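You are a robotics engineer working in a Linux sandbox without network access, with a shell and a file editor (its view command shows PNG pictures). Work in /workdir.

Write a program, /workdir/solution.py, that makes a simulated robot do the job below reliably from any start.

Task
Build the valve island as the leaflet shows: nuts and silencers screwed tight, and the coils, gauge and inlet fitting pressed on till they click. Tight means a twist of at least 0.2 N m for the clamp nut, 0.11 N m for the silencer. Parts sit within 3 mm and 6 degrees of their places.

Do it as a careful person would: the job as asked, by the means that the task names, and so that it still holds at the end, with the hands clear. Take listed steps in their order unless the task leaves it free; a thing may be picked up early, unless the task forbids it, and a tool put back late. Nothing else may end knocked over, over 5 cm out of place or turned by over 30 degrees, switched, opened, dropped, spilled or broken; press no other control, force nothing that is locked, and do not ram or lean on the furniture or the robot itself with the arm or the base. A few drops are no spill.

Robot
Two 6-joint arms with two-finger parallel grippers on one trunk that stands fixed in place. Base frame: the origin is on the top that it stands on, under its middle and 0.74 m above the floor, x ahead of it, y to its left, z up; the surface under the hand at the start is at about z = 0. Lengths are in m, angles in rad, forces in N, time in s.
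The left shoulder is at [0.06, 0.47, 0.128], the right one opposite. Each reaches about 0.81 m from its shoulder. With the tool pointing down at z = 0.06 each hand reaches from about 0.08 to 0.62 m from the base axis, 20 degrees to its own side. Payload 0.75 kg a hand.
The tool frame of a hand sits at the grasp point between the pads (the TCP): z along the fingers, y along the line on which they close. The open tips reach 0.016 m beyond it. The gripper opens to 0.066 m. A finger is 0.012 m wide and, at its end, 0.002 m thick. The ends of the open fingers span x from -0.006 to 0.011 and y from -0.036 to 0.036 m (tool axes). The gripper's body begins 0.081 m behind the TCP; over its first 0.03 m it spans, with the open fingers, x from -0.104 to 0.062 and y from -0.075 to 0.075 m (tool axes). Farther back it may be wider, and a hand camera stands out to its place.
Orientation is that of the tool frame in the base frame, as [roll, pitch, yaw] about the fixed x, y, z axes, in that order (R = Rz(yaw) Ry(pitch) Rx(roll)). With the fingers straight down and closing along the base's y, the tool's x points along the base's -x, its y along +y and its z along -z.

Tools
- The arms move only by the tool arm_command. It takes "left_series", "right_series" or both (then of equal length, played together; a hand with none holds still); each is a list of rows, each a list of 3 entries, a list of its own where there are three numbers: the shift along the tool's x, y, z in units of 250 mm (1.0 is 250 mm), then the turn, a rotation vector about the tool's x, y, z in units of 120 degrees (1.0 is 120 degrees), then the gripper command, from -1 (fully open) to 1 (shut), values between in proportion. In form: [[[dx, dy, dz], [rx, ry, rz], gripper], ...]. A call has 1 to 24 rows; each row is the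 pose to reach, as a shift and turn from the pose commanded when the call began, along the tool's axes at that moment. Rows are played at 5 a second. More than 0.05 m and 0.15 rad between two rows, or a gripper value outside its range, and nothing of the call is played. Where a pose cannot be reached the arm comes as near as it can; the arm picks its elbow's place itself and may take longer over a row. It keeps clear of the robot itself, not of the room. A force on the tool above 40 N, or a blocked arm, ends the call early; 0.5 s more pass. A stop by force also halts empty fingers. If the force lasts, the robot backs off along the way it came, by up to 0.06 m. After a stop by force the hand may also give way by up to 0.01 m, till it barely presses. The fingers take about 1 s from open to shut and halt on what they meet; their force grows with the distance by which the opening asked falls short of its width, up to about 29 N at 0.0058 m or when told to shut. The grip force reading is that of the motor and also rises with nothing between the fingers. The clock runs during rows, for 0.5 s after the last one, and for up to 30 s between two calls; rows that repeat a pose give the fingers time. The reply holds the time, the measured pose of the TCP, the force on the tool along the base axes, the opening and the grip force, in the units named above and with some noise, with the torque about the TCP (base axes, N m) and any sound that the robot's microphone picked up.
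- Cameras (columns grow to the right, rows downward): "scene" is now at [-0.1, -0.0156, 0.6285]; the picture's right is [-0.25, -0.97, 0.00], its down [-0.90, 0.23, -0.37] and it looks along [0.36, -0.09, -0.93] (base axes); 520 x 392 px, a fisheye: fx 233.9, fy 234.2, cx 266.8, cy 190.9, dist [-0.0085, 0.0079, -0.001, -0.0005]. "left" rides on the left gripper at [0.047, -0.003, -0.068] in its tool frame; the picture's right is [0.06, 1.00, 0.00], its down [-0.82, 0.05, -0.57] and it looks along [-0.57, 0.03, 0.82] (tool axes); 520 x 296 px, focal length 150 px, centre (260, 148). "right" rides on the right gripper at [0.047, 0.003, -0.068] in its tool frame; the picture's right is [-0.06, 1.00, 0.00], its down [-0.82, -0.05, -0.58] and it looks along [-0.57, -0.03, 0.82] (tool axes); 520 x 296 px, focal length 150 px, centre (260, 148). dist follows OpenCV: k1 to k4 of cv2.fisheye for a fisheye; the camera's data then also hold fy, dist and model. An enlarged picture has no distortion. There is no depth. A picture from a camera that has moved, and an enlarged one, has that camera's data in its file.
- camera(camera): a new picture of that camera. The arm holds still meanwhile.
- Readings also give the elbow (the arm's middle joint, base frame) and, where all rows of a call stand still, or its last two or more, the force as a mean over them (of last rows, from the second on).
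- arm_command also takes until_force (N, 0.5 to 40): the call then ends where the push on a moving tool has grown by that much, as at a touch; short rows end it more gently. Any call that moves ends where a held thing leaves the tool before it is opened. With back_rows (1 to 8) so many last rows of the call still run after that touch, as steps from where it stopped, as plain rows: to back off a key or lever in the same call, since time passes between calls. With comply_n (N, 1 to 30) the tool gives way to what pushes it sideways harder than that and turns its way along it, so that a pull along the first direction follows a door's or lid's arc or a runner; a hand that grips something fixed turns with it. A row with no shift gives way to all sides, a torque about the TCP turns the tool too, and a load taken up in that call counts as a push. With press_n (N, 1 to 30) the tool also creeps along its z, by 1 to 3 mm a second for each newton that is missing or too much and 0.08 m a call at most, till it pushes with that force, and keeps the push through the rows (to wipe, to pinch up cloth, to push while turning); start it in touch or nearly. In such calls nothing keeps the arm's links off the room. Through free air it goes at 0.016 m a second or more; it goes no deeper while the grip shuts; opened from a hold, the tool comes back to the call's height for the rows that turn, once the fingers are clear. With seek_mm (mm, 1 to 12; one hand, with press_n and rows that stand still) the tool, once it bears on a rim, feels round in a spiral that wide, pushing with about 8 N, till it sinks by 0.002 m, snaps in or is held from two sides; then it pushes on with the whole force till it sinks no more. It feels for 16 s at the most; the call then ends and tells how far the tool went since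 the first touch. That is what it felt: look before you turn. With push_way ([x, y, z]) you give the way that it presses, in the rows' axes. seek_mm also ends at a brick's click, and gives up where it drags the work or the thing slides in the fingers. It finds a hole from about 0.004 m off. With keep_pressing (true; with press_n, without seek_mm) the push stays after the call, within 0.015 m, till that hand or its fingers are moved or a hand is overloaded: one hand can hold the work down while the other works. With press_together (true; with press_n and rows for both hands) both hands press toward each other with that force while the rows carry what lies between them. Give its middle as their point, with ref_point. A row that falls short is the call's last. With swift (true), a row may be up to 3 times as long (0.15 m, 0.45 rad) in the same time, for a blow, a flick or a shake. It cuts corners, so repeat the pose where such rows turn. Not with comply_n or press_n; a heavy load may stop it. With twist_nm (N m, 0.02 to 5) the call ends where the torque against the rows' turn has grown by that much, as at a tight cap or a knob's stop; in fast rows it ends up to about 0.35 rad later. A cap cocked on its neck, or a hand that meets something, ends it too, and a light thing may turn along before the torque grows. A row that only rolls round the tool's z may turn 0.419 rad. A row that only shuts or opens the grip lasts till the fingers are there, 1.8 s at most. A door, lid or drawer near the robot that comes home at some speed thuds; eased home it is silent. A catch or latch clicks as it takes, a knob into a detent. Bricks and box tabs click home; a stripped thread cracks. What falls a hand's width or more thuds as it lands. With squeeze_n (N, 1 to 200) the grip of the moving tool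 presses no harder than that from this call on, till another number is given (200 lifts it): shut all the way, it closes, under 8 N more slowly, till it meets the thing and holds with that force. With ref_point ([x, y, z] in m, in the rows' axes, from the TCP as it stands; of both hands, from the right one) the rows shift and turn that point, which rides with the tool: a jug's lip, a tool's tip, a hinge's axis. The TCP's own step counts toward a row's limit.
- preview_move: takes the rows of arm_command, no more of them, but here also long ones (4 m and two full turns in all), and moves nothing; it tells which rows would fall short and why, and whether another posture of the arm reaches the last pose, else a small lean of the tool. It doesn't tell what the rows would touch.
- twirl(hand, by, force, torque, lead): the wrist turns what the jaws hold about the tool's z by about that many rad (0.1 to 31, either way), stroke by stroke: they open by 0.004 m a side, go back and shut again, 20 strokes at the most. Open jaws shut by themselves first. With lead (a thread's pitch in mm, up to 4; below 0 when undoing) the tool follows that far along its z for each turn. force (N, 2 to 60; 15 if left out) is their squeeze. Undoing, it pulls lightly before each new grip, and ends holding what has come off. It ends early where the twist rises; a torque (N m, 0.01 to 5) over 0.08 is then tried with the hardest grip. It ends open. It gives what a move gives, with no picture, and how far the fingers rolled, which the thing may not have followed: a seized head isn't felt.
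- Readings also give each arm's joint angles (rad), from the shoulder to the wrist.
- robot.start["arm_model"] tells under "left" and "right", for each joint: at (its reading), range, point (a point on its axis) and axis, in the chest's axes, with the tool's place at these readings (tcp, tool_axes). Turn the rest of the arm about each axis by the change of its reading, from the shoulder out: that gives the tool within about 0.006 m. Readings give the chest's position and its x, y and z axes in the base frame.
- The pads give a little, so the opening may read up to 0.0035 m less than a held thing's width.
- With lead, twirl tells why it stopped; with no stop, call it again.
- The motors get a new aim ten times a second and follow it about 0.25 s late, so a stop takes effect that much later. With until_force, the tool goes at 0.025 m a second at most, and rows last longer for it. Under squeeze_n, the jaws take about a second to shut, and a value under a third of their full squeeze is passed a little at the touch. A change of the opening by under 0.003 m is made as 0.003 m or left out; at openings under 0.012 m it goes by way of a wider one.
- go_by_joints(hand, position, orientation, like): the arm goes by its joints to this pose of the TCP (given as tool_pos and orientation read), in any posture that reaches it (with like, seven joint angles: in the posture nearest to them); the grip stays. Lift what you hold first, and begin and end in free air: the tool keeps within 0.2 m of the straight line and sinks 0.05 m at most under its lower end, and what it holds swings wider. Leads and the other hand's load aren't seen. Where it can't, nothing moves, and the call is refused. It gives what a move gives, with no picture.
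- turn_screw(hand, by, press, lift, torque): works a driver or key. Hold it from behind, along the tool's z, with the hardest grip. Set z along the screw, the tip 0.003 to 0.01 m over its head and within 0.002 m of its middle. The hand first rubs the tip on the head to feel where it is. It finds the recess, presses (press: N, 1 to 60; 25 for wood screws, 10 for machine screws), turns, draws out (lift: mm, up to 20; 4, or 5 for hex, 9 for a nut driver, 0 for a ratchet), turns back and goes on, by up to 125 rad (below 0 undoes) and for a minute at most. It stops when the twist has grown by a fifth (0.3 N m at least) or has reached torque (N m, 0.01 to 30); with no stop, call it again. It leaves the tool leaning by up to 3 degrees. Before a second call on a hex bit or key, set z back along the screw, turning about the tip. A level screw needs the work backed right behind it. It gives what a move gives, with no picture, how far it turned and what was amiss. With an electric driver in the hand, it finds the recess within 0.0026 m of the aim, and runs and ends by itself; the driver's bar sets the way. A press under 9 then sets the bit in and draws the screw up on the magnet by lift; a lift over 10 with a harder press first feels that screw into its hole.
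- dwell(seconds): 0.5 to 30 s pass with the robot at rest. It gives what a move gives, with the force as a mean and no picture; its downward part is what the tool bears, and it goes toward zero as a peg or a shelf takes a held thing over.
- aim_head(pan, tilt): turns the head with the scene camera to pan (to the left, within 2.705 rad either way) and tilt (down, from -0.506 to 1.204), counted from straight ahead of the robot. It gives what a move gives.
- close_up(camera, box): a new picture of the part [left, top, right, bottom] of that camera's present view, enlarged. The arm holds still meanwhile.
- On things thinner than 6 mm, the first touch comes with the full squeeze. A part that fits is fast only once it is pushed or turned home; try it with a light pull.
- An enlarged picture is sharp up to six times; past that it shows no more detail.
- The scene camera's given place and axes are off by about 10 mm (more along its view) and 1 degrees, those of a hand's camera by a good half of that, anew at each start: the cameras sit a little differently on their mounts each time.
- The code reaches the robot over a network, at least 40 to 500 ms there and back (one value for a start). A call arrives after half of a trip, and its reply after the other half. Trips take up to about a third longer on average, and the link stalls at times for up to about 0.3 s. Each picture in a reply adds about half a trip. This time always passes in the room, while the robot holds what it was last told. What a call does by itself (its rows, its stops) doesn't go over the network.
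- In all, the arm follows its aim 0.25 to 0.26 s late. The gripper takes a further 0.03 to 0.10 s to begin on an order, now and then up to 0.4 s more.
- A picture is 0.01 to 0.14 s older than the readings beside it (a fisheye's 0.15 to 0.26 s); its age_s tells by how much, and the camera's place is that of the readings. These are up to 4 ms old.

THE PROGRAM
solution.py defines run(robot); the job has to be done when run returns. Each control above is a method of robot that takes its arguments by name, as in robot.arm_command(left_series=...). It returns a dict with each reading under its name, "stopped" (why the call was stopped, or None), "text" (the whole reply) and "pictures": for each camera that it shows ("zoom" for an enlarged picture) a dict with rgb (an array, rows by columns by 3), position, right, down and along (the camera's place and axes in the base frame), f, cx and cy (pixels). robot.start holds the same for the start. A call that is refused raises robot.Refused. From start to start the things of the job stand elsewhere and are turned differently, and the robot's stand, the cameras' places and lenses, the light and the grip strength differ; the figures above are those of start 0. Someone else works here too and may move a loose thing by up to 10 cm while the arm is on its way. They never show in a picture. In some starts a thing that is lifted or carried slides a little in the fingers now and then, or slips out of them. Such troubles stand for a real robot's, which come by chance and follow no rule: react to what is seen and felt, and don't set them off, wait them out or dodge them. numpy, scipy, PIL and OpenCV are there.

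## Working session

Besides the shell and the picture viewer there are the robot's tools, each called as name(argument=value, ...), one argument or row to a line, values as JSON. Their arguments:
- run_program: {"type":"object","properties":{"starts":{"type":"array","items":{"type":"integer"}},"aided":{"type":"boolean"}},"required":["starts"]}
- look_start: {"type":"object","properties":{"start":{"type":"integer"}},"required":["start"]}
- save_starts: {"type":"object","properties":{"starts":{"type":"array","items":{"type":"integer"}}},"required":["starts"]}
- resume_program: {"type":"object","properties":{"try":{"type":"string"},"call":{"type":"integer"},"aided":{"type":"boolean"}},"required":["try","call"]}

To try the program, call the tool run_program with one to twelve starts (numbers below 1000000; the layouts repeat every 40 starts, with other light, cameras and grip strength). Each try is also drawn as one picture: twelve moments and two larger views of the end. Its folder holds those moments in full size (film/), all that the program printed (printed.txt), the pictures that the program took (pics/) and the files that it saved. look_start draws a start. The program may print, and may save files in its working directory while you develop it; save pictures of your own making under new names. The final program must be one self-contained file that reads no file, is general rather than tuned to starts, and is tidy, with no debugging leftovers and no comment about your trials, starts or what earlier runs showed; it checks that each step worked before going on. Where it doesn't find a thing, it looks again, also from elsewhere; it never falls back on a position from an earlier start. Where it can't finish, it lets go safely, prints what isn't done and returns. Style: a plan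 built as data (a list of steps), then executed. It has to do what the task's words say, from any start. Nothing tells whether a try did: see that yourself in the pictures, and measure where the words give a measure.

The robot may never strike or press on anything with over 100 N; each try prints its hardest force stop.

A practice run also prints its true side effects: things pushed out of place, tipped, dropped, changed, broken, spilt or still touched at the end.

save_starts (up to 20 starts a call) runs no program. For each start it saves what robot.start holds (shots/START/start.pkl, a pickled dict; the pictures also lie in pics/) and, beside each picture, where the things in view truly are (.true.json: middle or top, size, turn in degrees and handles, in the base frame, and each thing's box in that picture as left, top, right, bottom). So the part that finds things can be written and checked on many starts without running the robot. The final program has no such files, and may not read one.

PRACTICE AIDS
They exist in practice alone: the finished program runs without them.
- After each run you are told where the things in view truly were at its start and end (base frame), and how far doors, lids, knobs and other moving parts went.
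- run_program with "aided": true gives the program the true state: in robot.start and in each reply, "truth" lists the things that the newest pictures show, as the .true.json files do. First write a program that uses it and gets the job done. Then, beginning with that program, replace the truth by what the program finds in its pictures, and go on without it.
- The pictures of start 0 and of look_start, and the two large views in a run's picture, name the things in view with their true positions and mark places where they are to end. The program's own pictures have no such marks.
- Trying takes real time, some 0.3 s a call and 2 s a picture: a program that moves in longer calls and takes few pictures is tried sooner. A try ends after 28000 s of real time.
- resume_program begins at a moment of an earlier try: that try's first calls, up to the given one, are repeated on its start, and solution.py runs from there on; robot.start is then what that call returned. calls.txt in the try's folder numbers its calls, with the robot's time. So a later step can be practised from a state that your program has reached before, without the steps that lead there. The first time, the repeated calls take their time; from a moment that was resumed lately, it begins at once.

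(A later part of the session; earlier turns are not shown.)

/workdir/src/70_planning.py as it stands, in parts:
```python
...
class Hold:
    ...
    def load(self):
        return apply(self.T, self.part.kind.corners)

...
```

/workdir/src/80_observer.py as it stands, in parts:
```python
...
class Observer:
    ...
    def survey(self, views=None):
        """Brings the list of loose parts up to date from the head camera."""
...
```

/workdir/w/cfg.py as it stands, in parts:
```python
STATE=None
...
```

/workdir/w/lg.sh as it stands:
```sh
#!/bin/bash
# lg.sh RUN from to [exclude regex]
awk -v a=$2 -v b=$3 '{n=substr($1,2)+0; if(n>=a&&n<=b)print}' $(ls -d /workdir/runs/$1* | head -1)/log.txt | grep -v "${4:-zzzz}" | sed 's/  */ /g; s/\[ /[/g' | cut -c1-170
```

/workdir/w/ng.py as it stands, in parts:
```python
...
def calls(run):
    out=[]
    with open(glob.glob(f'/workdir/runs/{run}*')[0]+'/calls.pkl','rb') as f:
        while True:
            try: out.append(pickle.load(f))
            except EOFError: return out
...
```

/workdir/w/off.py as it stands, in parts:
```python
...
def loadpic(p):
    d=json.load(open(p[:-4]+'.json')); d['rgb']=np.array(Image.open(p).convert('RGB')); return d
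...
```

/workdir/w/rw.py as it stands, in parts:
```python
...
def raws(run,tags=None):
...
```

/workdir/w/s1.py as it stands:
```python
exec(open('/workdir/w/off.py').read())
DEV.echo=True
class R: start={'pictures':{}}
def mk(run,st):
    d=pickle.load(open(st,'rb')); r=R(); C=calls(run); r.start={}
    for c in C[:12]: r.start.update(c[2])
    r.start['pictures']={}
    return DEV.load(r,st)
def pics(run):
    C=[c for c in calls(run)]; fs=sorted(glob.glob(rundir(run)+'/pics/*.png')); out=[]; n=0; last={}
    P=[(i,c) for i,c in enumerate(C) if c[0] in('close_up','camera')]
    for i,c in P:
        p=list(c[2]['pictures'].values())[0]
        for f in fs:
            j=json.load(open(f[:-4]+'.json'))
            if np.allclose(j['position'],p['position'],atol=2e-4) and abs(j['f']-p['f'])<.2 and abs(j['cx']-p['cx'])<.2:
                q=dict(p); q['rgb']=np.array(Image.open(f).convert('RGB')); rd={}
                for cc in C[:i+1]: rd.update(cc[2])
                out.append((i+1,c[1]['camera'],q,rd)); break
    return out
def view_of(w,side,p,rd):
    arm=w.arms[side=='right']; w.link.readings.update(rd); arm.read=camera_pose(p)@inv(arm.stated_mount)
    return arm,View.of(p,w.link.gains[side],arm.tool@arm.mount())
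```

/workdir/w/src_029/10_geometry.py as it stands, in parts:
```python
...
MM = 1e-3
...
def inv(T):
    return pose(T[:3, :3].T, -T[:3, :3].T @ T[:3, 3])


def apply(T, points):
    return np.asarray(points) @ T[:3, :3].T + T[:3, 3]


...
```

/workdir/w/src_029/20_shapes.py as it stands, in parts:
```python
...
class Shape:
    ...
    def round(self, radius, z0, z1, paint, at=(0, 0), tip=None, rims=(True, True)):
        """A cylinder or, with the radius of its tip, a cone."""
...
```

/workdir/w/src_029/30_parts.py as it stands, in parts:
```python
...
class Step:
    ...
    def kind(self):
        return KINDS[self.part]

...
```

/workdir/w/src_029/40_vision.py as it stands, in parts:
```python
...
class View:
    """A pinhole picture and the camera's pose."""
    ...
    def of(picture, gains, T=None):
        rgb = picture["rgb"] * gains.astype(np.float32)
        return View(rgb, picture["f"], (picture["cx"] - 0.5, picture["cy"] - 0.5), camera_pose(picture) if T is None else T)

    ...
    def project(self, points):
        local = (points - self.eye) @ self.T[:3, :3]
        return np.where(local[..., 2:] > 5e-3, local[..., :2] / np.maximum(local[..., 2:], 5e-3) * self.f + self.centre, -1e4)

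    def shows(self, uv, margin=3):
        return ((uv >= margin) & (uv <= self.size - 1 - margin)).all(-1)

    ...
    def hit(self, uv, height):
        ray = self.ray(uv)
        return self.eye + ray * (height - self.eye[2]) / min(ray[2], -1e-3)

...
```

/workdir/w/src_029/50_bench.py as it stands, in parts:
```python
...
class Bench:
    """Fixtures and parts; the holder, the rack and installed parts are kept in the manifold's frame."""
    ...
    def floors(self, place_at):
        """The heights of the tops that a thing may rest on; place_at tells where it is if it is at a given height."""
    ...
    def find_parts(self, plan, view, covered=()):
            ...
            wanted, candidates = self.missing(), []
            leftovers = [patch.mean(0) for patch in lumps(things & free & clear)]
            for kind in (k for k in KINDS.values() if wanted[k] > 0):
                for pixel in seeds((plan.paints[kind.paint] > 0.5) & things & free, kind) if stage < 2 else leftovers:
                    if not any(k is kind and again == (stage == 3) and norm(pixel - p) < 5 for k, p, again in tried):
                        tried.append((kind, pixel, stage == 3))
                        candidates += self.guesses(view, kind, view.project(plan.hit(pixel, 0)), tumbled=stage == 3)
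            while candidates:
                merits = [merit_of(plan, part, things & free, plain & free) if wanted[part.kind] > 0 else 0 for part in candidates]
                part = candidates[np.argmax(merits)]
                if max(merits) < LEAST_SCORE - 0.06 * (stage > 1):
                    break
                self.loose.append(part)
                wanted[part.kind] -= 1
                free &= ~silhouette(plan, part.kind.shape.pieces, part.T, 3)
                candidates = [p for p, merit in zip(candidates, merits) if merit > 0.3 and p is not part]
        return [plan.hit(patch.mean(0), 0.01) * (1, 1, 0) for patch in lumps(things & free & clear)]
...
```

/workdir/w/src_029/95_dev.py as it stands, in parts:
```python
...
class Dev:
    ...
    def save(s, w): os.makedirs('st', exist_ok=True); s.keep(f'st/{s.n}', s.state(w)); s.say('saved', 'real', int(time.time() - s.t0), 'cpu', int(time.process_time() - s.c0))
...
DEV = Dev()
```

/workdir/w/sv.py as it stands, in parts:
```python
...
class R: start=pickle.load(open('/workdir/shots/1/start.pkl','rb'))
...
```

View /workdir/runs/029_start18/dbg/1139_218_survey.jpg

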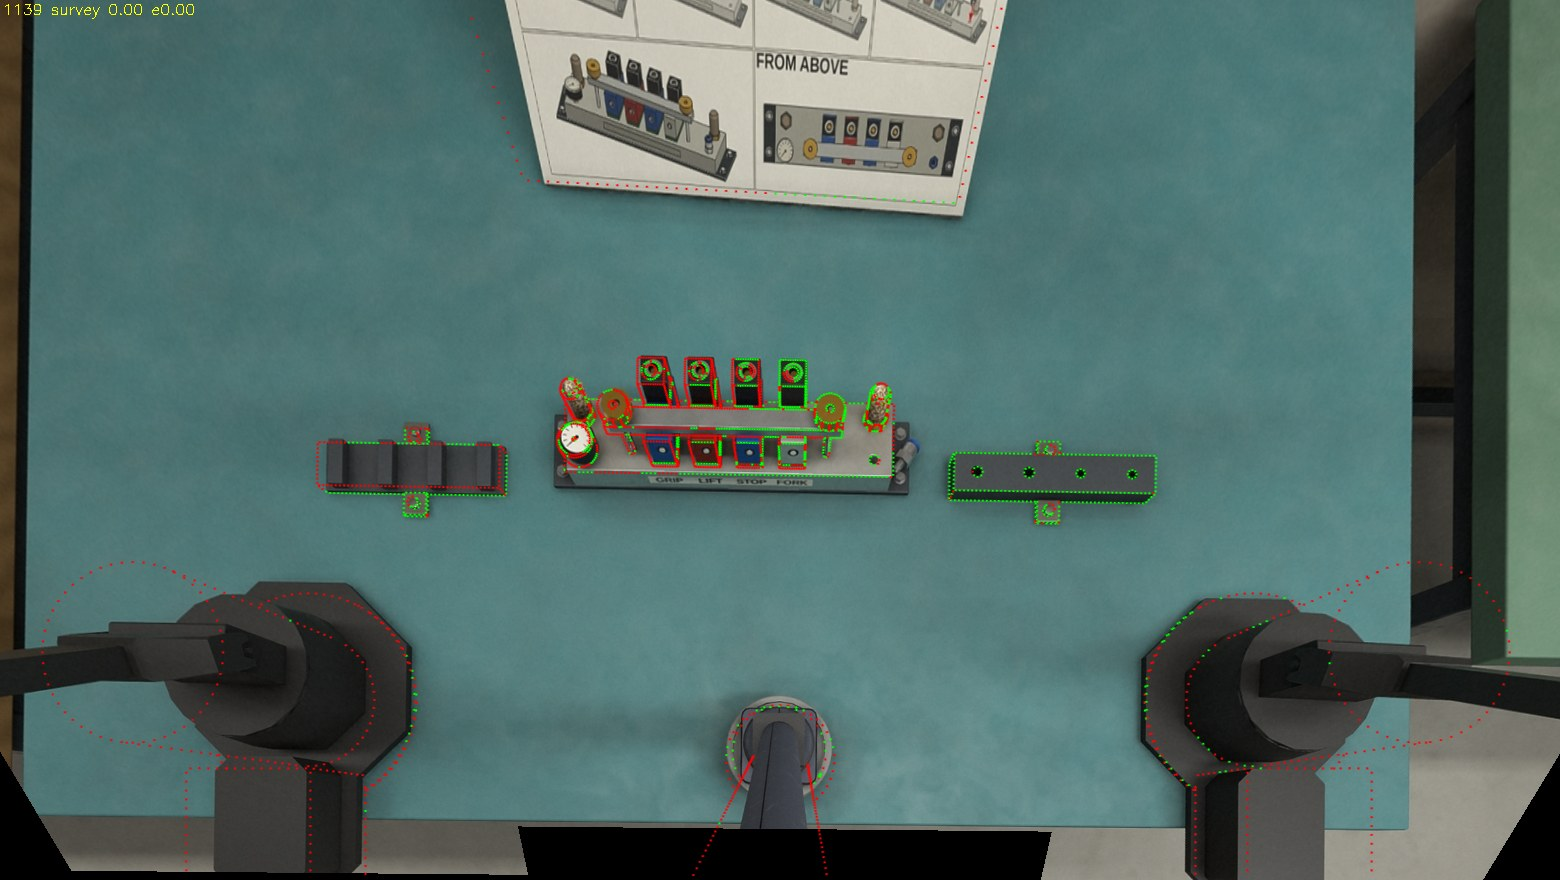

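```bash
cd /workdir; cat src/80_observer.py
```

```text
# ---------------------------------------------------------------- looking around

HEAD_TILT = 1.1
SURVEY_TILES = [(xs, (y - 0.2, y + 0.2)) for xs in ((-0.04, 0.35), (0.32, 0.74)) for y in (0.19, -0.19, 0.57, -0.57)]
STUDY_VIEWS = (     # how far from the manifold's middle, lean, roll, opening
    (0.03, -0.2, 0.0, 0.066), (0.05, 0.1, 1.0, 0.066), (0.06, -0.1, -1.3, 0.03),
    (0.08, 0.15, -2.2, 0.066), (-0.04, 0.3, 0.0, 0.045), (0.0, -0.2, 2.0, 0.03))
NO_LOAD = np.zeros((0, 3))


def fisheye_pixels(picture, points):
    local = apply(inv(camera_pose(picture)), points)
    radius = np.hypot(local[:, 0], local[:, 1]) + 1e-9
    angle = np.arctan2(radius, local[:, 2])
    angle = angle * np.polyval([*picture["dist"][::-1], 1], angle ** 2)
    return local[:, :2] * (angle / radius)[:, None] * (picture["f"], picture["fy"]) + (picture["cx"], picture["cy"])


def slid(T):
    """Poses along the length of a part."""
    return [T @ shift(x) for x in np.linspace(-0.014, 0.014, 9)]


class Observer:
    """Keeps the picture of the bench up to date."""

    def __init__(self, robot):
        self.link = Link(robot)
        self.arms = [Arm(self.link, side) for side in SHOULDERS]
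        self.bench = Bench()
        self.pan, self.head_correction, self.head_eye = 0.0, np.eye(4), np.array([-0.1, 0, 0.63])

    def park(self, arm):
        T = pose(pointing_down(0), arm.shoulder + (0.22, 0, 0.21))
        if gap(arm.tool, T)[0] > 0.04:
            known = self.bench.manifold is not None
            arm.run(safe_way(arm, self.bench, T, NO_LOAD) if known else [arm.solve(T)])

    def travel(self, arm, T, load=NO_LOAD):
        for other in self.arms:
            if other is not arm:
                self.park(other)
        arm.run(safe_way(arm, self.bench, T, load), hold=1)
        for slack in (3 * MM, 5 * MM, 7 * MM):
            if gap(arm.tool, T)[0] > slack:
                arm.line(T, hold=1)
        if gap(arm.tool, T)[0] > 15 * MM:
            raise Setback(f"the {arm.side} arm does not get there")

    def head_views(self, pan):
        for arm in self.arms:
            self.park(arm)
        self.link.call("aim_head", pan=pan, tilt=HEAD_TILT)
        whole, views = self.link.picture("scene"), []
        limit = np.array(whole["rgb"].shape[1::-1])
        for xs, ys in SURVEY_TILES:
            uv = fisheye_pixels(whole, cuboid(xs, ys, (0,)))
            picture = self.link.picture("scene", (*np.maximum(uv.min(0), 0), *np.minimum(uv.max(0), limit)))
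            views.append(View.of(picture, self.link.gains["scene"], camera_pose(picture)))
        return views

    def prepare(self):
        """Finds the fixtures, learns the arms' errors from them, and finds the parts."""
        for pan in (0.0, 0.3, -0.3):
            views = self.head_views(pan)
            seen = self.bench.find_fixtures(plan_view(views))
            if seen is not None:
                break
        else:
            raise Setback("the manifold is not in sight")
        self.pan = pan
        self.bench.find_leaflet(plan_view(views))
        for arm in self.arms:
            self.study(arm)
        self.head_correction = self.bench.manifold @ inv(seen)
        self.survey(views)

    def survey(self, views=None):
        """Brings the list of loose parts up to date from the head camera."""
        bench = self.bench
        plan = plan_view([view.at(self.head_correction @ view.T) for view in views or self.head_views(self.pan)])
        bench.strays, self.head_eye = [], plan.eye
        bench.loose = [part for part in bench.loose if self.still_there(plan, part)]
        bench.strays = bench.find_parts(plan, plan, [piece for arm in self.arms for piece in arm.pieces()])
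        DEV.show("survey", plan, Shape.union(bench.members()), Fit(np.eye(4), len(bench.loose)))  #dev
        DEV.say("survey", [(p.kind.name, round(float(p.score), 2)) for p in bench.loose if p.score < .6], "missing", [k.name for k, n in bench.missing().items() if n > 0], "strays", np.round(bench.strays, 3).tolist())  #dev

    def still_there(self, plan, part):
        kind = part.kind
        blockers = self.bench.solids(part.middle, 0.07 + kind.radius, part)
        fit = locate([plan], kind.shape, kind.centre, [part.T], 0.012, grain_for(kind), ON_SUPPORT, blockers, 1, 1.2)
        return fit.score > LEAST_SCORE

    def search(self, kind, last_seen):
        """Looks for a missing part with the head, then from close by: at likely places first, then all over."""
        bench, missing = self.bench, self.bench.missing()[kind]
        self.survey()
        places = [*bench.strays, last_seen, *apply(bench.manifold, cuboid((-0.32, -0.1, 0.1, 0.32), (0.05 * np.sign(bench.manifold[0, 1]),), (0,)))]
        if not any(part.kind is kind for part in bench.loose):
            places += sorted(cuboid((0.08, 0.24, 0.4, 0.56), np.linspace(-0.64, 0.64, 9), (0,)), key=lambda p: norm(p - last_seen))
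        for place in places:
            if bench.missing()[kind] < max(missing, 1) and any(part.kind is kind for part in bench.loose):
                return
            self.inspect(place * (1, 1, 0))
        bench.refuted = []

    def inspect(self, place):
        """Looks for the missing parts around a place with a hand's camera."""
        bench, around = self.bench, Surroundings(self.bench)
        choices = [(arm, self.view_pose(arm, place, lean, roll, 0.24), abs(lean) + 0.3 * abs(roll))
                   for arm in self.arms for lean in (-0.7, -0.4, 0, 0.3, 0.6) for roll in (0, -1.5, 1.5)]
        solids, spots = bench.solids(place, 0.2), place + cuboid(*[np.linspace(-0.08, 0.08, 17)] * 2, (0.006,))
        spots = spots[distance_to(solids, spots) > 3 * MM]
        weights = 1 + 10 * hidden(solids, self.head_eye, spots)
        costs = [cost + arm.effort(T) + 5 * norm(arm.shoulder - T[:3, 3])
                 + 8 * weights @ hidden(solids, (T @ arm.mount())[:3, 3], spots) / (weights.sum() + 1) for arm, T, cost in choices]
        for arm, T, _ in (choices[k] for k in np.argsort(costs) if np.isfinite(costs[k])):
            if min(around.palm_room(T), around.arm_room(arm, T), around.finger_room(T, FULL_OPENING)) > 0.02:
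                arm.grip = FULL_OPENING
                self.travel(arm, T)
                view = arm.look(ball(place, 0.1))
                bench.strays = [stray for stray in bench.strays if norm(stray - place) > 0.03]
                bench.find_parts(plan_view([view]), view, arm.pieces()[:2])
                DEV.show("inspect", view, Shape.union(bench.members()), Fit(np.eye(4), len(bench.loose)))  #dev
                return

    @staticmethod
    def view_pose(arm, spot, lean, roll, height):
        """A tool pose, within reach if possible, in which the camera sees a spot from a height above it."""
        outward = unit((spot - arm.shoulder) * (1, 1, 0))
        R = pointing_down(np.arctan2(outward[1], outward[0]), lean) @ rot(EZ * roll)
        sight = R @ unit(arm.mount()[:3, 2] + 2.5 * EZ)
        T = pose(R, spot + sight * height / sight[2] - R @ arm.mount()[:3, 3])
        while not np.isfinite(arm.effort(T)) and norm((T[:3, 3] - arm.shoulder)[:2]) > 0.3:
            T = shift(*(-0.02 * outward)) @ T
        return T

    def study(self, arm):
        """Looks at the manifold from several sides to learn how the arm and its camera truly stand."""
        for along, lean, roll, opening in STUDY_VIEWS:
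            spot = self.bench.manifold[:3, 3] + unit(arm.shoulder * EY) * along
            arm.grip = opening
            arm.run([arm.solve(self.view_pose(arm, spot, lean, roll, 0.215))], hold=4)
            self.learn(arm, arm.look())
        arm.grip = FULL_OPENING
        self.park(arm)

    def learn(self, arm, view):
        arm.study_fingers(view)
        fit = search_island(view, self.bench.island(), self.bench.manifold, arm.fingers(view))
        DEV.raw("study", [view], fit, arm.fingers(view), installed=[], prior=self.bench.manifold, pivot=np.zeros(3))  #dev
        DEV.show("study", view, MANIFOLD, fit, arm.fingers(view))  #dev
        if fit.edges > 0.72 and fit.seen > 300:
            arm.note(view, fit, np.zeros(3))
        self.bench.manifold = calibrate(self.arms, self.bench.manifold)

    def sight_island(self, arm, view, near, blockers):
        """The manifold's pose as this hand's camera has it, most exact near a point."""
        T, shape = self.bench.manifold, self.bench.island()
        pivot, blockers = apply(inv(T), near), np.concatenate([blockers, arm.fingers(view)])
        spread, views = [0.003] * 3 + [0.5 * DEG] * 3, [view]
        fit = refine(views, shape, arm.drift @ T, (3, 2.2, 1.4, 0.9, 0.6), spread, blockers, pivot, T)
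        if fit.seen < 600:
            views.append(arm.look().at(view.T))
            fit = refine(views, shape, arm.drift @ T, (4, 3, 2, 1.2, 0.7), spread, blockers, pivot, T)
        if fit.edges < 0.7:
            starts = [shift(*step) @ T for step in ball(np.zeros(3), 4 * MM)]
            fits = [refine(views, shape, U, (4, 3, 2, 1.2, 0.7), spread, blockers, pivot, T) for U in starts]
            fit = max(fits + [fit], key=lambda f: f.edges)
        DEV.raw("island", views, fit, blockers, installed=[(p.kind.name, p.T) for p in self.bench.installed], prior=T, pivot=pivot)  #dev
        DEV.show("island", view, shape, fit, blockers)  #dev
        DEV.say("island", len(views), fit.edges, fit.seen, (apply(fit.T, pivot) - near) / MM, rotvec(fit.T @ inv(T)) / DEG)  #dev
        if fit.edges < 0.45 or fit.edges * fit.seen < 60:
            raise Setback("the manifold is not seen well enough")
        arm.drift = fit.T @ inv(T)
        return fit.T

    def sight_loose(self, arm, part, step):
        """Looks at a part and notes where it is; returns its pose as this hand's camera has it, or None if it is gone."""
        kind, seat = part.kind, self.bench.manifold @ step.T
        if norm(part.middle - apply(seat, kind.centre)) < step.slide * MM + 0.035:
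            view = arm.look(ball(apply(seat, kind.centre), min(kind.radius, 0.06) + 0.035))
            self.sight_island(arm, view, seat[:3, 3], moved_solids(kind.shape.solid, seat))
            fit = self.sight_seated(arm, view.at(inv(arm.drift) @ view.T), part, step)
            if fit.score < LEAST_SCORE - 0.05:
                return None
            part.T = fit.T
            return arm.drift @ fit.T
        fit = self.sight_part(arm, arm.look(ball(part.middle, kind.radius + 0.018)), part)
        if fit.score < LEAST_SCORE:
            self.bench.refuted.append((kind, part.middle))
            return None
        T = inv(self.sight_neighbours(arm, part, fit.T)) @ fit.T
        part.T = shift(z=min(np.subtract(self.bench.floors_for(part), kind.lowest(T)), key=abs)) @ T
        return fit.T

    def sight_seated(self, arm, view, part, step):
        """Finds a part on its seat or part way down to it, else anywhere close by."""
        kind, seat = part.kind, self.bench.manifold @ step.T
        blockers = np.concatenate([self.bench.solids(seat[:3, 3], 0.12 + kind.radius, part), arm.fingers(view)])
        turns = np.arange(3 if 4 < kind.turns < 24 else 1) * 2 * np.pi / kind.turns / 3
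        spread = [0.5 * MM, 0.5 * MM, 2 * MM, 1.5 * DEG, 1.5 * DEG, 1 if kind.turns > 2 else 1.5 * DEG]
        fits = [refine([view], kind.shape, shift(z=height * MM) @ seat @ spin(turn), (2.2, 1.5, 1, 0.6), spread, blockers, kind.centre)
                for height in np.arange(0, step.slide + 1, 3.5) for turn in turns]
        fit = max(fits, key=lambda f: f.score - 2.5 * abs(apply(f.T, kind.centre)[2] - part.middle[2]))
        fit.T = read_dial(view, kind, kind.nearest(fit.T, part.T))
        DEV.raw("result", [view], fit, blockers, kind=kind.name, seat=step.T, prior=seat)  #dev
        DEV.show("seated", view, kind.shape, fit, blockers)  #dev
        DEV.say("seated", kind.name, fit.score, DEV.mmdeg(inv(seat) @ fit.T), np.round([f.score for f in fits], 2))  #dev
        if fit.score < 0.7:
            other = self.sight_part(arm, view, part)
            fit = other if other.score > fit.score + 0.06 else fit
        return fit

    def sight_neighbours(self, arm, part, seen):
        """How far off this hand's camera has the things that stand close to a part, which it sees at a pose."""
        kind, outline = part.kind, apply(part.T, part.kind.corners)
        things = self.bench.fixtures() + [(p.kind.shape, p.T) for p in self.bench.loose if p is not part]
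        close = [(shape, T) for shape, T in things if distance_to(shape.solid, apply(inv(T), outline)).min() < 0.035]
        if not close:
            return np.eye(4)
        view, shape, spread = arm.look(), Shape.union(close), [0.008, 0.008, 0.004, DEG, DEG, 1.5 * DEG]
        blockers = np.concatenate([arm.fingers(view), moved_solids(kind.shape.solid, seen)])
        starts = [shift(*(apply(seen, kind.centre) - part.middle) * share) for share in (0, 1)]
        fit = max((refine([view], shape, T, (5, 3.5, 2.5, 1.6, 1.1), spread, blockers, part.middle) for T in starts), key=lambda f: f.edges)
        DEV.show("near", view, shape, fit, blockers)  #dev
        DEV.say("neighbours", len(close), fit.edges, fit.seen, (apply(fit.T, part.middle) - part.middle) / MM, rotvec(fit.T) / DEG)  #dev
        return fit.T if fit.edges > 0.5 and fit.seen > 60 else np.eye(4)

    def sight_part(self, arm, view, part):
        """Finds a loose part again close to where it should be."""
        kind, middle = part.kind, part.middle
        blockers = np.concatenate([self.bench.solids(middle, 0.12 + kind.radius, part), arm.fingers(view)])
        spread = [0.02, 0.02, 3 * MM, 2 * DEG, 2 * DEG, 1]
        poses = [shift(*middle) @ spin(k * 8 * DEG) @ shift(*-middle) @ part.T for k in (0, -1, 1)]
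        floors = self.bench.floors_for(part)

        def grounded(fit):
            return fit if np.abs(np.subtract(floors, kind.lowest(fit.T))).min() < 0.014 else Fit(part.T, 0.0)

        fit = grounded(locate([view], kind.shape, kind.centre, poses, 0.014, grain_for(kind), spread, blockers, 3))
        for (search, enough), floor in itertools.product(((locate_resting, 0.8), (locate_tumbled, 0.7)), floors):
            if fit.score < (enough if floor == floors[0] else 0.6) and (search is locate_resting or fit.score > 0.3):
                pixel = view.project(middle + EZ * (floor - kind.lowest(part.T)))
                other = grounded(search([view], kind, pixel, floor, 0.02, blockers))
                fit = other if other.score > fit.score + 0.02 else fit
        if kind.eyelets and fit.score > 0.4:
            fit.T = self.sight_eyelets(arm, view, kind, slid(fit.T), spread, blockers, kind.centre).T
        views = [view]  #dev
        fit.T = read_dial(view, kind, kind.nearest(fit.T, part.T))
        DEV.raw("part", views, fit, blockers, kind=kind.name, prior=part.T)  #dev
        DEV.show(kind.name, views[-1], kind.shape, fit, blockers)  #dev
        DEV.say("part", kind.name, fit.score, (apply(fit.T, kind.centre) - middle) / MM, "low", kind.lowest(fit.T) / MM)  #dev
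        return fit

    def sight_held(self, arm, view, hold, borne):
        """Measures anew how the part sits between the fingers; borne tells that it is down at its spot."""
        kind, view, fingers = hold.part.kind, view.at(arm.mount()), finger_solids(arm.opening + 0.001)
        tipped = self.sight_tipped(arm, view, hold, fingers, (0.12 if borne else 0.6) * MM) if kind.eyelets else None
        if tipped is not None and (borne or tipped.score > 0.86):
            hold.T = tipped.T
            return
        spread, pivot = [4 * MM, 1 * MM, 4 * MM, 2 * DEG, 6 * DEG, 4 * DEG], apply(inv(hold.T), EZ * 0.008)
        sight = unit(apply(hold.T, pivot) - view.eye)

        def merit(fit):     # a pose that shows few edges is borne out more easily
            return fit.score + 0.2 * np.log(fit.seen + 1) - 0.12 * np.arccos(min(fit.T[:3, 2] @ hold.T[:3, 2], 1))

        starts = [hold.T @ spin(turn * DEG) for turn in ((0, 20, -20) if kind.turns == 6 and not borne else (0,))]
        fit = max((refine([view], kind.shape, T, (2.5, 1.8, 1.2, 0.8, 0.5, 0.4), spread, fingers, pivot) for T in starts), key=merit)
        for enough, turns in ((0.82, range(-30, 31, 6)), (0.58, [*range(-78, -30, 6), *range(36, 79, 6)])):
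            if fit.score < enough:
                poses = [shift(*(sight * depth + EZ * 0.008)) @ spin(turn * DEG, EY) @ shift(z=-0.008) @ hold.T
                         for depth in (-0.005, 0, 0.005) for turn in turns]
                other = locate([view], kind.shape, pivot, poses, 0.012, 0.7 * MM, spread, fingers, 4, 0.4, sight)
                fit = other if merit(other) > merit(fit) + 0.02 else fit
        if kind.eyelets and fit.score > 0.4:
            fit = max(self.sight_eyelets(arm, view, kind, slid(fit.T), spread, fingers, pivot), tipped, key=lambda f: f.score + 0.04 * (f is tipped))
        views = [view]  #dev
        DEV.raw("held", views, fit, fingers, kind=kind.name, prior=hold.T, opening=arm.opening)  #dev
        DEV.show("held", views[-1], kind.shape, fit, fingers)  #dev
        DEV.say("held", fit.score, (apply(fit.T, pivot) - apply(hold.T, pivot)) / MM, rotvec(fit.T @ inv(hold.T)) / DEG)  #dev
        if borne and kind.turns == 6:       # its corners do not stand out against the manifold
            fit.T[:3, :3] = swing(hold.T[:3, 2], fit.T[:3, 2]) @ hold.T[:3, :3]
        if fit.score > 0.45:
            hold.T = read_dial(view, kind, kind.nearest(fit.T, hold.T))

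    def sight_tipped(self, arm, view, hold, fingers, play):
        """Fits a long part that may have tipped about the middle of the pads."""
        pads = shift(PAD_MIDDLE, 0, apply(hold.T, hold.part.kind.centre)[2])
        guesses = [pads @ spin(turn * DEG, EY) @ inv(pads) @ hold.T for turn in np.linspace(-10.5, 10.5, 15)]
        spread = [play, 0.5 * MM, play, 2 * DEG, 1.5 * DEG, 2 * DEG]
        return self.sight_eyelets(arm, view, hold.part.kind, guesses, spread, fingers, apply(inv(hold.T), pads[:3, 3]))

    @staticmethod
    def sight_eyelets(arm, view, kind, guesses, spread, blockers, pivot):
        """The fit of a long part that enlarged pictures of its holes bear out best; the middle guess is the likeliest."""
        likeliest, wide = guesses[len(guesses) // 2], View.of(arm.lens, np.ones(3), view.T)
        holes, to_base = apply(likeliest, np.array(kind.eyelets)), arm.tool @ arm.mount() @ inv(view.T)
        zooms = [arm.look(apply(to_base, ball(hole, 0.025))).at(view.T) for hole in holes if wide.shows(wide.project(hole), -5)]

        def fitted(guess):
            T = refine([view] + zooms, kind.shape, guess, (2.6, 2, 1.4, 0.9, 0.6), spread, blockers, pivot).T
            checks = [judge(picture, T, *visible(kind.shape, T, picture, blockers), apply(T, pivot)) for picture in [view] + zooms * 2]
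            return Fit(T, np.mean([check.edges * ramp(check.seen, 20, 80) for check in checks]))

        fits = [fitted(guess) for guess in guesses]
        fit = max(fits, key=lambda f: f.score - 0.05 * ramp(norm(apply(f.T, kind.eyelets[0]) - holes[0]), 2 * MM, 6 * MM))
        DEV.say("eyelet", np.round([100 * f.score for f in fits]).astype(int), fit.score, DEV.mmdeg(inv(likeliest) @ fit.T))  #dev
        DEV.raw("eyelet", [view] + zooms, fit, blockers, prior=likeliest)  #dev
        DEV.show("eyelet", (zooms or [view])[-1], kind.shape, fit, blockers)  #dev
        return fit
```

```bash
cd /workdir; cat w/lib.py; echo ------; cat w/why.py; echo ------; cat src/95_dev.py; ls runs/029_start18; ls runs/029_start18/pics | tail -30 | head -12; ls runs/029_start18/st | tail -5; ls w/*.py | wc -l; grep -l survey w/*.py
```

```text
import glob
for _f in sorted(glob.glob('/workdir/src/[1-9]*.py'))+['/workdir/w/dbg.py']: exec(compile(open(_f).read(),_f,'exec'))
------
# why.py RUN CALL kind : why picks fail
exec(open('/workdir/w/sv.py').read())
import collections
def ld(p):
    r=R(); r.start=dict(R.start); return DEV.load(r,p)
def why(w,p,st):
    b=w.bench; g,roll=grasps_for(p,None); ar=Surroundings(b,p); c=reach_costs(w.arms,g,Spot(p.T)).reshape(2,-1)
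    print(p.kind.name,mmdeg(p.T),'mid',p.middle*1e3,'score %.2f'%p.score,'reachable',np.isfinite(c).sum(1))
    for arm,row in zip(w.arms,c):
        L=[]
        for k in np.flatnonzero(np.isfinite(row)):
            T=p.T@g.T[k]; own=own_room(np.array([forward(arm.shoulder, arm.solve(shift(z=z) @ T)) for z in (0, LOOK_HEIGHT / 2)])).min()
            f=ar.finger_room(T,min(g.width[k]+.006,FULL_OPENING)); body=min(ar.palm_room(T),ar.palm_room(shift(z=LOOK_HEIGHT)@T),ar.arm_room(arm,T))
            L.append((own*1e3,max(f,-.01)*1e3,body*1e3,np.arccos(-T[2,2])/DEG,g.slant[k]/DEG,row[k]))
        if L:
            L=np.array(L); ok=(L[:,0]>0,L[:,1]>1,L[:,2]>4); print(' ',arm.side,'ok own/fingers/body',[o.sum() for o in ok],'all',(ok[0]&ok[1]&ok[2]).sum())
            m=np.min([L[:,0]/3,L[:,1]-1,(L[:,2]-4)/3],0); print(L[np.argsort(-m)[:3]].round(1))
    try: t=time.time(); h=plan_hop(w.arms,b,p,st); print('  plan',h.arm.side,h.cost,time.time()-t)
    except Setback as e: print('  ',e)
if __name__=='__main__':
    w=ld(glob.glob(f'/workdir/runs/{sys.argv[1]}*')[0]+f'/st/{sys.argv[2]}.pkl'); st=next(s for s in PLAN if s.part==sys.argv[3]); DEV.echo=False
    for p in w.bench.loose:
        if p.kind is st.kind: why(w,p,st)
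------


import re, pickle, time, os, sys, traceback
from PIL import Image
np.set_printoptions(precision=2, suppress=True, linewidth=200)
class Dev:
    def __init__(s): s.n = 0; s.clock = 0; s.ims = []; s.t0 = time.time(); s.truth = []; s.calls = []; s.f = None; s.echo = False; s.c0 = time.process_time()
    def call(s, control, arguments, reply):
        s.n += 1; s.clock = reply.get('clock', s.clock)
        if reply.get('truth'): s.truth = reply['truth']
        r = dict(reply); r['pictures'] = {k: {a: b for a, b in p.items() if a != 'rgb'} for k, p in (reply.get('pictures') or {}).items()}
        with open('calls.pkl', 'ab') as f: pickle.dump((control, arguments, r), f)
        keys = ('clock', 'left_', 'right_', 'chest', 'head')
        extra = [l for l in reply['text'].split('\n') if l.strip() and not l.startswith(keys) and 'joints allow' not in l and 'stops so far' not in l]
        if control not in ('camera', 'close_up', 'preview_move') and (extra or reply.get('stopped')): s.say('   >', control, {k: v for k, v in arguments.items() if 'series' not in k and k != 'push_way'}, re.sub('; the commanded pose[^|]*', '', ' | '.join(extra))[:300])
    def say(s, *a):
        a = [f'[{s.n} {s.clock:.0f}s]'] + [round(float(x), 2) if isinstance(x, (float, np.floating)) else x for x in a]
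        if s.echo: print(*a)
        else:
            with open('log.txt', 'a') as f: print(*a, file=f)
    def true(s, name, near):
        c = [t for t in (s.truth.get('things', []) if isinstance(s.truth, dict) else s.truth) if name in t['name'] and norm(np.subtract(t['centre'], near)) < .05]
        if not c: return ''
        t = min(c, key=lambda t: norm(np.subtract(t['centre'], near))); return 'TRUE %s y%d t%d' % (np.round(np.multiply(t['centre'], 1e3)).astype(int), t['yaw'], t['tilt'])
    def mmdeg(s, T): x = untwist(T); return np.r_[x[:3] * 1e3, x[3:] / DEG]
    def raw(s, tag, views, fit, blockers, **extra):
        V = [(cv2.imencode('.jpg', np.nan_to_num(v.rgb).clip(0, 255).astype(np.uint8), [cv2.IMWRITE_JPEG_QUALITY, 96])[1], v.f, v.centre, v.T, v.up) for v in views]
        with open('raw.pkl', 'ab') as f: pickle.dump(dict(n=s.n, tag=tag, views=V, T=fit.T, score=fit.score, edges=fit.edges, blockers=blockers.astype(np.float32), **extra), f)
    def show(s, tag, view, shape, fit, blockers=NO_SOLIDS):
        im = np.nan_to_num(view.rgb).clip(0, 255).astype(np.uint8).copy()
        edges, _ = visible(shape, fit.T, view, blockers); used, uv, n, off, st = match_edges(view, fit.T, edges, 2)
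        for p, o, k in zip(view.project(apply(fit.T, used[:, :3])), off, st):
            cv2.circle(im, tuple(np.round(p * 16).astype(int).tolist()), 8, (0, 255, 0) if k > .3 and abs(o) < 1.3 else (255, 0, 0), -1, cv2.LINE_AA, 4)
        cv2.putText(im, f'{s.n} {tag} {fit.score:.2f} e{fit.edges:.2f}', (2, 14), 0, .5, (255, 255, 0))
        os.makedirs('dbg', exist_ok=True); Image.fromarray(im).save(f'dbg/{s.n:04d}_{len(s.ims):03d}_{tag.replace(" ", "_")}.jpg', quality=88); s.ims.append(tag)
    def snap(s, tag, view):
        im = np.nan_to_num(view.rgb).clip(0, 255).astype(np.uint8).copy(); cv2.putText(im, f'{s.n} {tag}', (2, 14), 0, .5, (255, 255, 0))
        os.makedirs('dbg', exist_ok=True); Image.fromarray(im).save(f'dbg/{s.n:04d}_{len(s.ims):03d}_{tag.replace(" ", "_")}.jpg', quality=88); s.ims.append(tag)
    def keep(s, name, obj): pickle.dump(obj, open(name + '.pkl', 'wb'))
    def state(s, w):
        b = w.bench; parts = lambda ps: [(p.kind.name, p.T, p.score) for p in ps]
        return dict(n=s.n, step=getattr(s, 'step', 0), gains=w.link.gains, head=w.head_correction, manifold=b.manifold, holder=b.holder, rack=b.rack, leaflet=vars(b.leaflet), strays=b.strays, loose=parts(b.loose), installed=parts(b.installed),
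                    arms=[{**{k: v for k, v in vars(a).items() if k not in ('link', 'sightings')}, 'sightings': [vars(x) for x in a.sightings]} for a in w.arms])
    def save(s, w): os.makedirs('st', exist_ok=True); s.keep(f'st/{s.n}', s.state(w)); s.say('saved', 'real', int(time.time() - s.t0), 'cpu', int(time.process_time() - s.c0))
    def load(s, robot, path):
        d = pickle.load(open(path, 'rb')); s.n = d['n']; s.step = d.get('step', len(d['installed']))
        robot.start['pictures'] = {**{a['side']: a['lens'] for a in d['arms']}, 'scene': d['arms'][0]['lens']}
        w = Worker(robot); b = w.bench; w.link.gains = d['gains']; w.head_correction = d['head']; b.manifold, b.holder, b.rack = d['manifold'], d['holder'], d['rack']; vars(b.leaflet).update(d['leaflet']); b.strays = d.get('strays', [])
        b.loose, b.installed = ([Part(KINDS[n], T, sc) for n, T, sc in d[k]] for k in ('loose', 'installed'))
        for a, e in zip(w.arms, d['arms']): vars(a).update(e); a.sightings = [Sighting(**x) for x in e['sightings']]
        return w
DEV = Dev()
calls.pkl
calls.txt
dbg
film
film.png
log.txt
pics
printed.txt
raw.pkl
solution.py
st
912_zoom.json
912_zoom.png
913_left.json
913_left.png
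915_zoom.json
915_zoom.png
916_left.json
916_left.png
925_zoom.json
925_zoom.png
930_zoom.json
930_zoom.png
771.pkl
806.pkl
871.pkl
942.pkl
971.pkl
95
w/mkb.py
```

```bash
cd /workdir; bash w/lg.sh 029_start18 1128 1175 | cut -c1-200 | head -50
```

```text
[1128 1755s] island 2 0.79 1628.97 [-0.51 0.05 0.38] [-0.06 -0.06 -0.05]
[1128 1755s] seated gauge 0.9 [-0.23 -0.08 -0.29 -0.12 -0.01 -0.71] [0.9 0.89 0.89 0.42]
[1128 1755s] RESULT gauge [-0.23 -0.04 -0.29 -0.12 -0.01 -0.71] 
[1128 1755s] saved real 1637 cpu 95
[1128 1755s] STEP 19 inlet fitting
[1139 1761s] survey [] missing ['inlet fitting'] strays [[0.304, 0.009, 0.0], [0.304, 0.051, 0.0]]
```

```bash
cd /workdir; cat w/sv.py; ls runs/029_start18/pics | grep -E '^11[2-9]|^12' | grep png | tr '\n' ' '; cat runs/029_start18/pics/1139_zoom.json; tail -5 runs/029_start18/log.txt | cut -c1-300; cat runs/029_start18/printed.txt | tail -12 | cut -c1-250; grep -n "class View" -A28 src/40_vision.py
```

```text
exec(open('/workdir/w/off.py').read())
class R: start=pickle.load(open('/workdir/shots/1/start.pkl','rb'))
def head_sets(run):
    d=rundir(run)
    if os.path.exists(d+'/log.pkl') and run.startswith('006'):
        L=pickle.load(open(d+'/log.pkl','rb')); g=colour_gains(L[0]['pic']['rgb']); return [[View.of(e['pic'],g) for e in L[1:]]]
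    fs=sorted(glob.glob(d+'/pics/*.png')); g=colour_gains(loadpic(d+'/pics/000_scene.png')['rgb']); out=[]
    for i,f in enumerate(fs):
        if f.endswith('_scene.png') and len(fs)>i+8 and all(x.endswith('zoom.png') for x in fs[i+1:i+9]): out.append([View.of(loadpic(x),g) for x in fs[i+1:i+9]])
    return out
def setup(views):
    w=Worker(R); b=w.bench; seen=b.find_fixtures(plan_view(views)); b.find_leaflet(plan_view(views)); w.head_correction=b.manifold@inv(seen)
    return w,plan_view([v.at(w.head_correction@v.T) for v in views])
112_zoom.png 113_left.png 1146_zoom.png 1160_zoom.png 1166_zoom.png 1167_left.png 1170_zoom.png 1171_left.png 1183_zoom.png 1184_left.png 1189_zoom.png 118_zoom.png 1190_left.png 1193_scene.png 1194_zoom.png 1195_zoom.png 1196_zoom.png 1197_zoom.png 1198_zoom.png 1199_zoom.png 119_left.png 1200_zoom.png 1201_zoom.png 1205_zoom.png 1207_zoom.png 1211_zoom.png [1830 3269s] SETBACK no inlet fitting is to be found
[1830 3269s] FAILED 19 inlet fitting
[1831 3274s] saved real 2744 cpu 482
[1831 3274s] END
[1837 3274s] VERDICT gauge:[0 0 0] y134 t0; inlet fitting:?
inlet fitting: the inlet fitting is not where it was
inlet fitting: the inlet fitting is not where it was
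inlet fitting: no inlet fitting is to be found
inlet fitting: no hand could take the inlet fitting where it lay
inlet fitting: no hand could take the inlet fitting where it lay
inlet fitting: the inlet fitting is not where it was
inlet fitting: no inlet fitting is to be found
inlet fitting: no inlet fitting is to be found
not done: inlet fitting
28:class View:
29-    """A pinhole picture and the camera's pose."""
30-
31-    def __init__(self, rgb, f, centre, T):
32-        self.rgb, self.f, self.centre, self.T = rgb, f, np.asarray(centre, float), T
33-        self.size = np.array(rgb.shape[1::-1])
34-        self.up = EZ
35-        self.cache = {}
36-
37-    @staticmethod
38-    def of(picture, gains, T=None):
39-        rgb = picture["rgb"] * gains.astype(np.float32)
40-        return View(rgb, picture["f"], (picture["cx"] - 0.5, picture["cy"] - 0.5), camera_pose(picture) if T is None else T)
41-
42-    def at(self, T):
43-        """The same picture with the camera's pose given anew."""
44-        view = View(self.rgb, self.f, self.centre, T)
45-        view.cache, view.up = self.cache, T[:3, :3] @ self.T[:3, :3].T @ self.up
46-        return view
47-
48-    def halved(self):
49-        if "half" not in self.cache:
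50-            w, h = self.size // 2
51-            rgb = cv2.resize(self.rgb[:2 * h, :2 * w], (w, h), interpolation=cv2.INTER_AREA)
52-            self.cache["half"] = View(rgb, self.f / 2, (self.centre - 0.5) / 2, self.T)
53-        return self.cache["half"].at(self.T)
54-
55-    def coarse(self, point, grain):
56-        """The picture, shrunk until a pixel at the point is about as large as the grain."""cat: runs/029_start18/pics/1139_zoom.json: No such file or directory
```

```bash
cd /workdir; awk -F'[[ ]' '$2>=1139' runs/029_start18/log.txt | grep -v '   >' | cut -c1-190 | head -70
```

```text
[1139 1761s] survey [] missing ['inlet fitting'] strays [[0.304, 0.009, 0.0], [0.304, 0.051, 0.0]]
[1248 1802s] hop inlet fitting left cost 22.8 legs 3 slant 75.0 checked 575 [-14.89 121.93   6.71 -88.77  13.37   1.2 ] -> [ 121.7  -104.38    7.36  -85.13   30.42  -16.22]
[1252 1843s] part inlet fitting 0.0 [0. 0. 0.] low 0.0
[1252 1843s] SETBACK the inlet fitting is not where it was
[1264 1851s] survey [] missing ['inlet fitting'] strays [[0.304, 0.009, 0.0], [0.304, 0.051, 0.0]]
[1334 2050s] drag inlet fitting 1.13 ('right', array([ 283.01, -366.51,   30.2 ,   62.7 , -151.38,    9.48]), array([ -0., -40.,   0.]))
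[1336 2056s] part inlet fitting 0.48 [-7.16  1.75 -0.01] low -0.37
[1336 2056s] SETBACK the inlet fitting is not where it was
[1348 2065s] survey [] missing ['inlet fitting'] strays [[0.304, 0.009, 0.0], [0.304, 0.051, 0.0]]
[1476 2402s] SETBACK no inlet fitting is to be found
[1487 2408s] survey [] missing ['inlet fitting'] strays [[0.304, 0.009, 0.0], [0.304, 0.051, 0.0]]
[1513 2489s] drag inlet fitting 1.32 ('right', array([ 281.52, -363.93,   31.88,  100.86, -131.44,   15.24]), array([ 10.35, -38.64,   0.  ]))
[1515 2496s] part inlet fitting 0.51 [-7.59  0.36 -0.14] low 0.31
[1516 2496s] neighbours 1 0.6 816.53 [ 0.67 -8.49  4.37] [-0.39 -0.46  0.17]
[1516 2496s] SETBACK no hand could take the inlet fitting where it lay
[1517 2500s] drag inlet fitting inf None
[1519 2506s] SETBACK no hand could take the inlet fitting where it lay
[1530 2513s] survey [] missing ['inlet fitting'] strays [[0.304, 0.009, 0.0], [0.304, 0.051, 0.0]]
[1557 2600s] drag inlet fitting 1.2 ('right', array([ 281.38, -364.25,   31.87,  100.86, -131.44,   15.24]), array([ 10.35, -38.64,   0.  ]))
[1559 2607s] part inlet fitting 0.49 [-7.8   1.89 -0.14] low -0.14
[1559 2607s] SETBACK the inlet fitting is not where it was
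[1571 2616s] survey [] missing ['inlet fitting'] strays [[0.304, 0.009, 0.0], [0.304, 0.051, 0.0]]
[1698 2949s] SETBACK no inlet fitting is to be found
[1709 2955s] survey [] missing ['inlet fitting'] strays [[0.304, 0.009, 0.0], [0.304, 0.051, 0.0]]
[1830 3269s] SETBACK no inlet fitting is to be found
[1830 3269s] FAILED 19 inlet fitting
[1831 3274s] saved real 2744 cpu 482
[1831 3274s] END
[1837 3274s] VERDICT gauge:[0 0 0] y134 t0; inlet fitting:?
```

```bash
cd /workdir; cat w/off.py | head -30; cat > w/sur.py <<'E'
# sur.py RUN STATE SCENECALL : replays a survey
exec(open('/workdir/w/sv.py').read())
def ld(p):
    r=R(); r.start=dict(R.start); return DEV.load(r,p)
def replay(run,state,n,show=True):
    d=glob.glob(f'/workdir/runs/{run}*')[0]; w=ld(f'{d}/st/{state}.pkl'); DEV.echo=True
    views=[View.of(loadpic(f'{d}/pics/{k:03d}_zoom.png'),w.link.gains['scene']) for k in range(n+1,n+9)]
    for a in w.arms: a.pieces=lambda: []
    G=Bench.guesses
    def g(self,view,kind,pixel,tumbled):
        r=G(self,view,kind,pixel,tumbled); print('  guess',kind.name,tumbled,np.round(view.hit(pixel,0)*1e3),self.floors(functools.partial(view.hit, pixel)),[(round(p.score,2),np.round(p.middle*1e3).tolist()) for p in r]); return r
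    Bench.guesses=g; M=merit_of
    def m(*a):
        r=M(*a); print('    merit',np.round(a[1].middle*1e3),round(r,2)); return r
    globals()['merit_of']=m; os.chdir('/tmp'); w.survey(views)
    print([(p.kind.name,round(p.score,2),np.round(p.middle*1e3)) for p in w.bench.loose]); return w,views
if __name__=='__main__': replay(sys.argv[1],sys.argv[2],int(sys.argv[3]))
E
export OMP_NUM_THREADS=1 OPENBLAS_NUM_THREADS=1; python3 w/sur.py 029_start18 1128 1193
```

```text
exec(open('/workdir/w/lib.py').read())
import json,os
def loadpic(p):
    d=json.load(open(p[:-4]+'.json')); d['rgb']=np.array(Image.open(p).convert('RGB')); return d
def rundir(r): return sorted(glob.glob(f'/workdir/runs/{r}*'))[0]
def calls(r):
    L=[]
    with open(rundir(r)+'/calls.pkl','rb') as f:
        while True:
            try: L.append(pickle.load(f))
            except EOFError: return L
def rd(r,side): return pose(Rotation.from_euler("xyz", r[side + "_orientation"]).as_matrix(), r[side + "_tool_pos"])
  guess inlet fitting False [ 316. -136.    0.] [0.0] [(np.float64(0.7), [298.0, -122.0, 7.0])]
    merit [ 298. -122.    7.] 0.0
  guess inlet fitting False [310.   9.   0.] [np.float64(0.038), np.float64(0.032), 0.0] [(np.float64(0.46), [268.0, 5.0, 44.0]), (np.float64(0.47), [271.0, 4.0, 38.0])]
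  guess inlet fitting False [ 76. 750.   0.] [0.0] [(np.float64(0.22), [57.0, 770.0, 7.0])]
  guess inlet fitting False [310.  52.   0.] [np.float64(0.038), np.float64(0.032), 0.0] [(np.float64(0.47), [268.0, 47.0, 44.0]), (np.float64(0.5), [272.0, 47.0, 38.0])]
    merit [268.   5.  44.] 0.0
    merit [271.   4.  38.] 0.0
    merit [ 57. 770.   7.] 0.0
    merit [268.  47.  44.] 0.0
    merit [272.  47.  38.] 0.0
  guess inlet fitting True [310.   9.   0.] [np.float64(0.038), np.float64(0.032), 0.0] [(np.float64(0.44), [260.0, 7.0, 55.0]), (np.float64(0.45), [264.0, 8.0, 49.0])]
  guess inlet fitting True [ 76. 750.   0.] [0.0] [(np.float64(0.24), [57.0, 763.0, 13.0])]
  guess inlet fitting True [310.  52.   0.] [np.float64(0.038), np.float64(0.032), 0.0] [(np.float64(0.47), [261.0, 44.0, 56.0]), (np.float64(0.45), [265.0, 47.0, 49.0])]
    merit [260.   7.  55.] 0.0
    merit [264.   8.  49.] 0.0
    merit [ 57. 763.  13.] 0.0
    merit [261.  44.  56.] 0.0
    merit [265.  47.  49.] 0.0
[1128 0s] survey [] missing ['inlet fitting'] strays [[0.304, 0.009, 0.0], [0.073, 0.737, 0.0], [0.304, 0.051, 0.0]]
[]
```

```bash
cd /workdir; cat w/rw.py; cat > w/bolt.py <<'E'
exec(open('/workdir/w/rw.py').read())
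E
```

```text
exec(open('/workdir/w/s1.py').read())
def raws(run,tags=None):
    out=[]
    for d in sorted(glob.glob(f'/workdir/runs/{run}*')):
      if not os.path.exists(d+'/raw.pkl'): continue
      with open(d+'/raw.pkl','rb') as f:
        while True:
            try: r=pickle.load(f)
            except EOFError: break
            r['run']=os.path.basename(d)
            if tags is None or r['tag'] in tags: out.append(r)
    return out
def views(r):
    V=[]
    for j,f,c,T,up in r['views']:
        v=View(cv2.imdecode(j,1).astype(np.float32),f,c,T); v.up=up; V.append(v)
    return V
```

```bash
cd /workdir; export OMP_NUM_THREADS=1 OPENBLAS_NUM_THREADS=1; cat > w/bolt.py <<'E'
exec(open('/workdir/w/rw.py').read())
L=[r for r in raws('029_start18',['island'])]; tiles=[]
for side in (-1,1):
    row=[]
    for r in L:
        v=views(r)[-1]; c=apply(r['T'],np.array([side*.165,0,-.026])); uv=v.project(c)
        e=apply(inv(r['T']),v.eye)
        if v.shows(uv,30) and side*e[0]>.15 and e[2]<.2 and len(row)<4 and (not row or r['n']>last+30):
            X,Y=np.meshgrid(side*.165+np.arange(-25,25,.2)*MM,np.arange(45,-45,-.2)*MM); P=np.c_[X.ravel(),Y.ravel(),np.full(X.size,-.026)]
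            q=v.project(apply(r['T'],P)).astype(np.float32).reshape(*X.shape,2); im=cv2.remap(v.rgb,q[...,0],q[...,1],cv2.INTER_CUBIC).clip(0,255).astype(np.uint8)
            for y in (-20,0,20): cv2.drawMarker(im,(125,225-5*y),(255,0,0),0,10)
            row.append(im); last=r['n']; print(side,r['n'],e*1e3)
    tiles+=row
Image.fromarray(np.hstack(tiles[:7])).save('/workdir/w/c2.png')
E
python3 w/bolt.py
```

```text
-1 76 [-151.49   38.25  125.78]
-1 160 [-171.85   -1.51  141.22]
-1 1105 [-160.7   -49.55  114.99]
1 192 [172.44 -20.23 160.56]
1 244 [178.89 -15.62 146.5 ]
```

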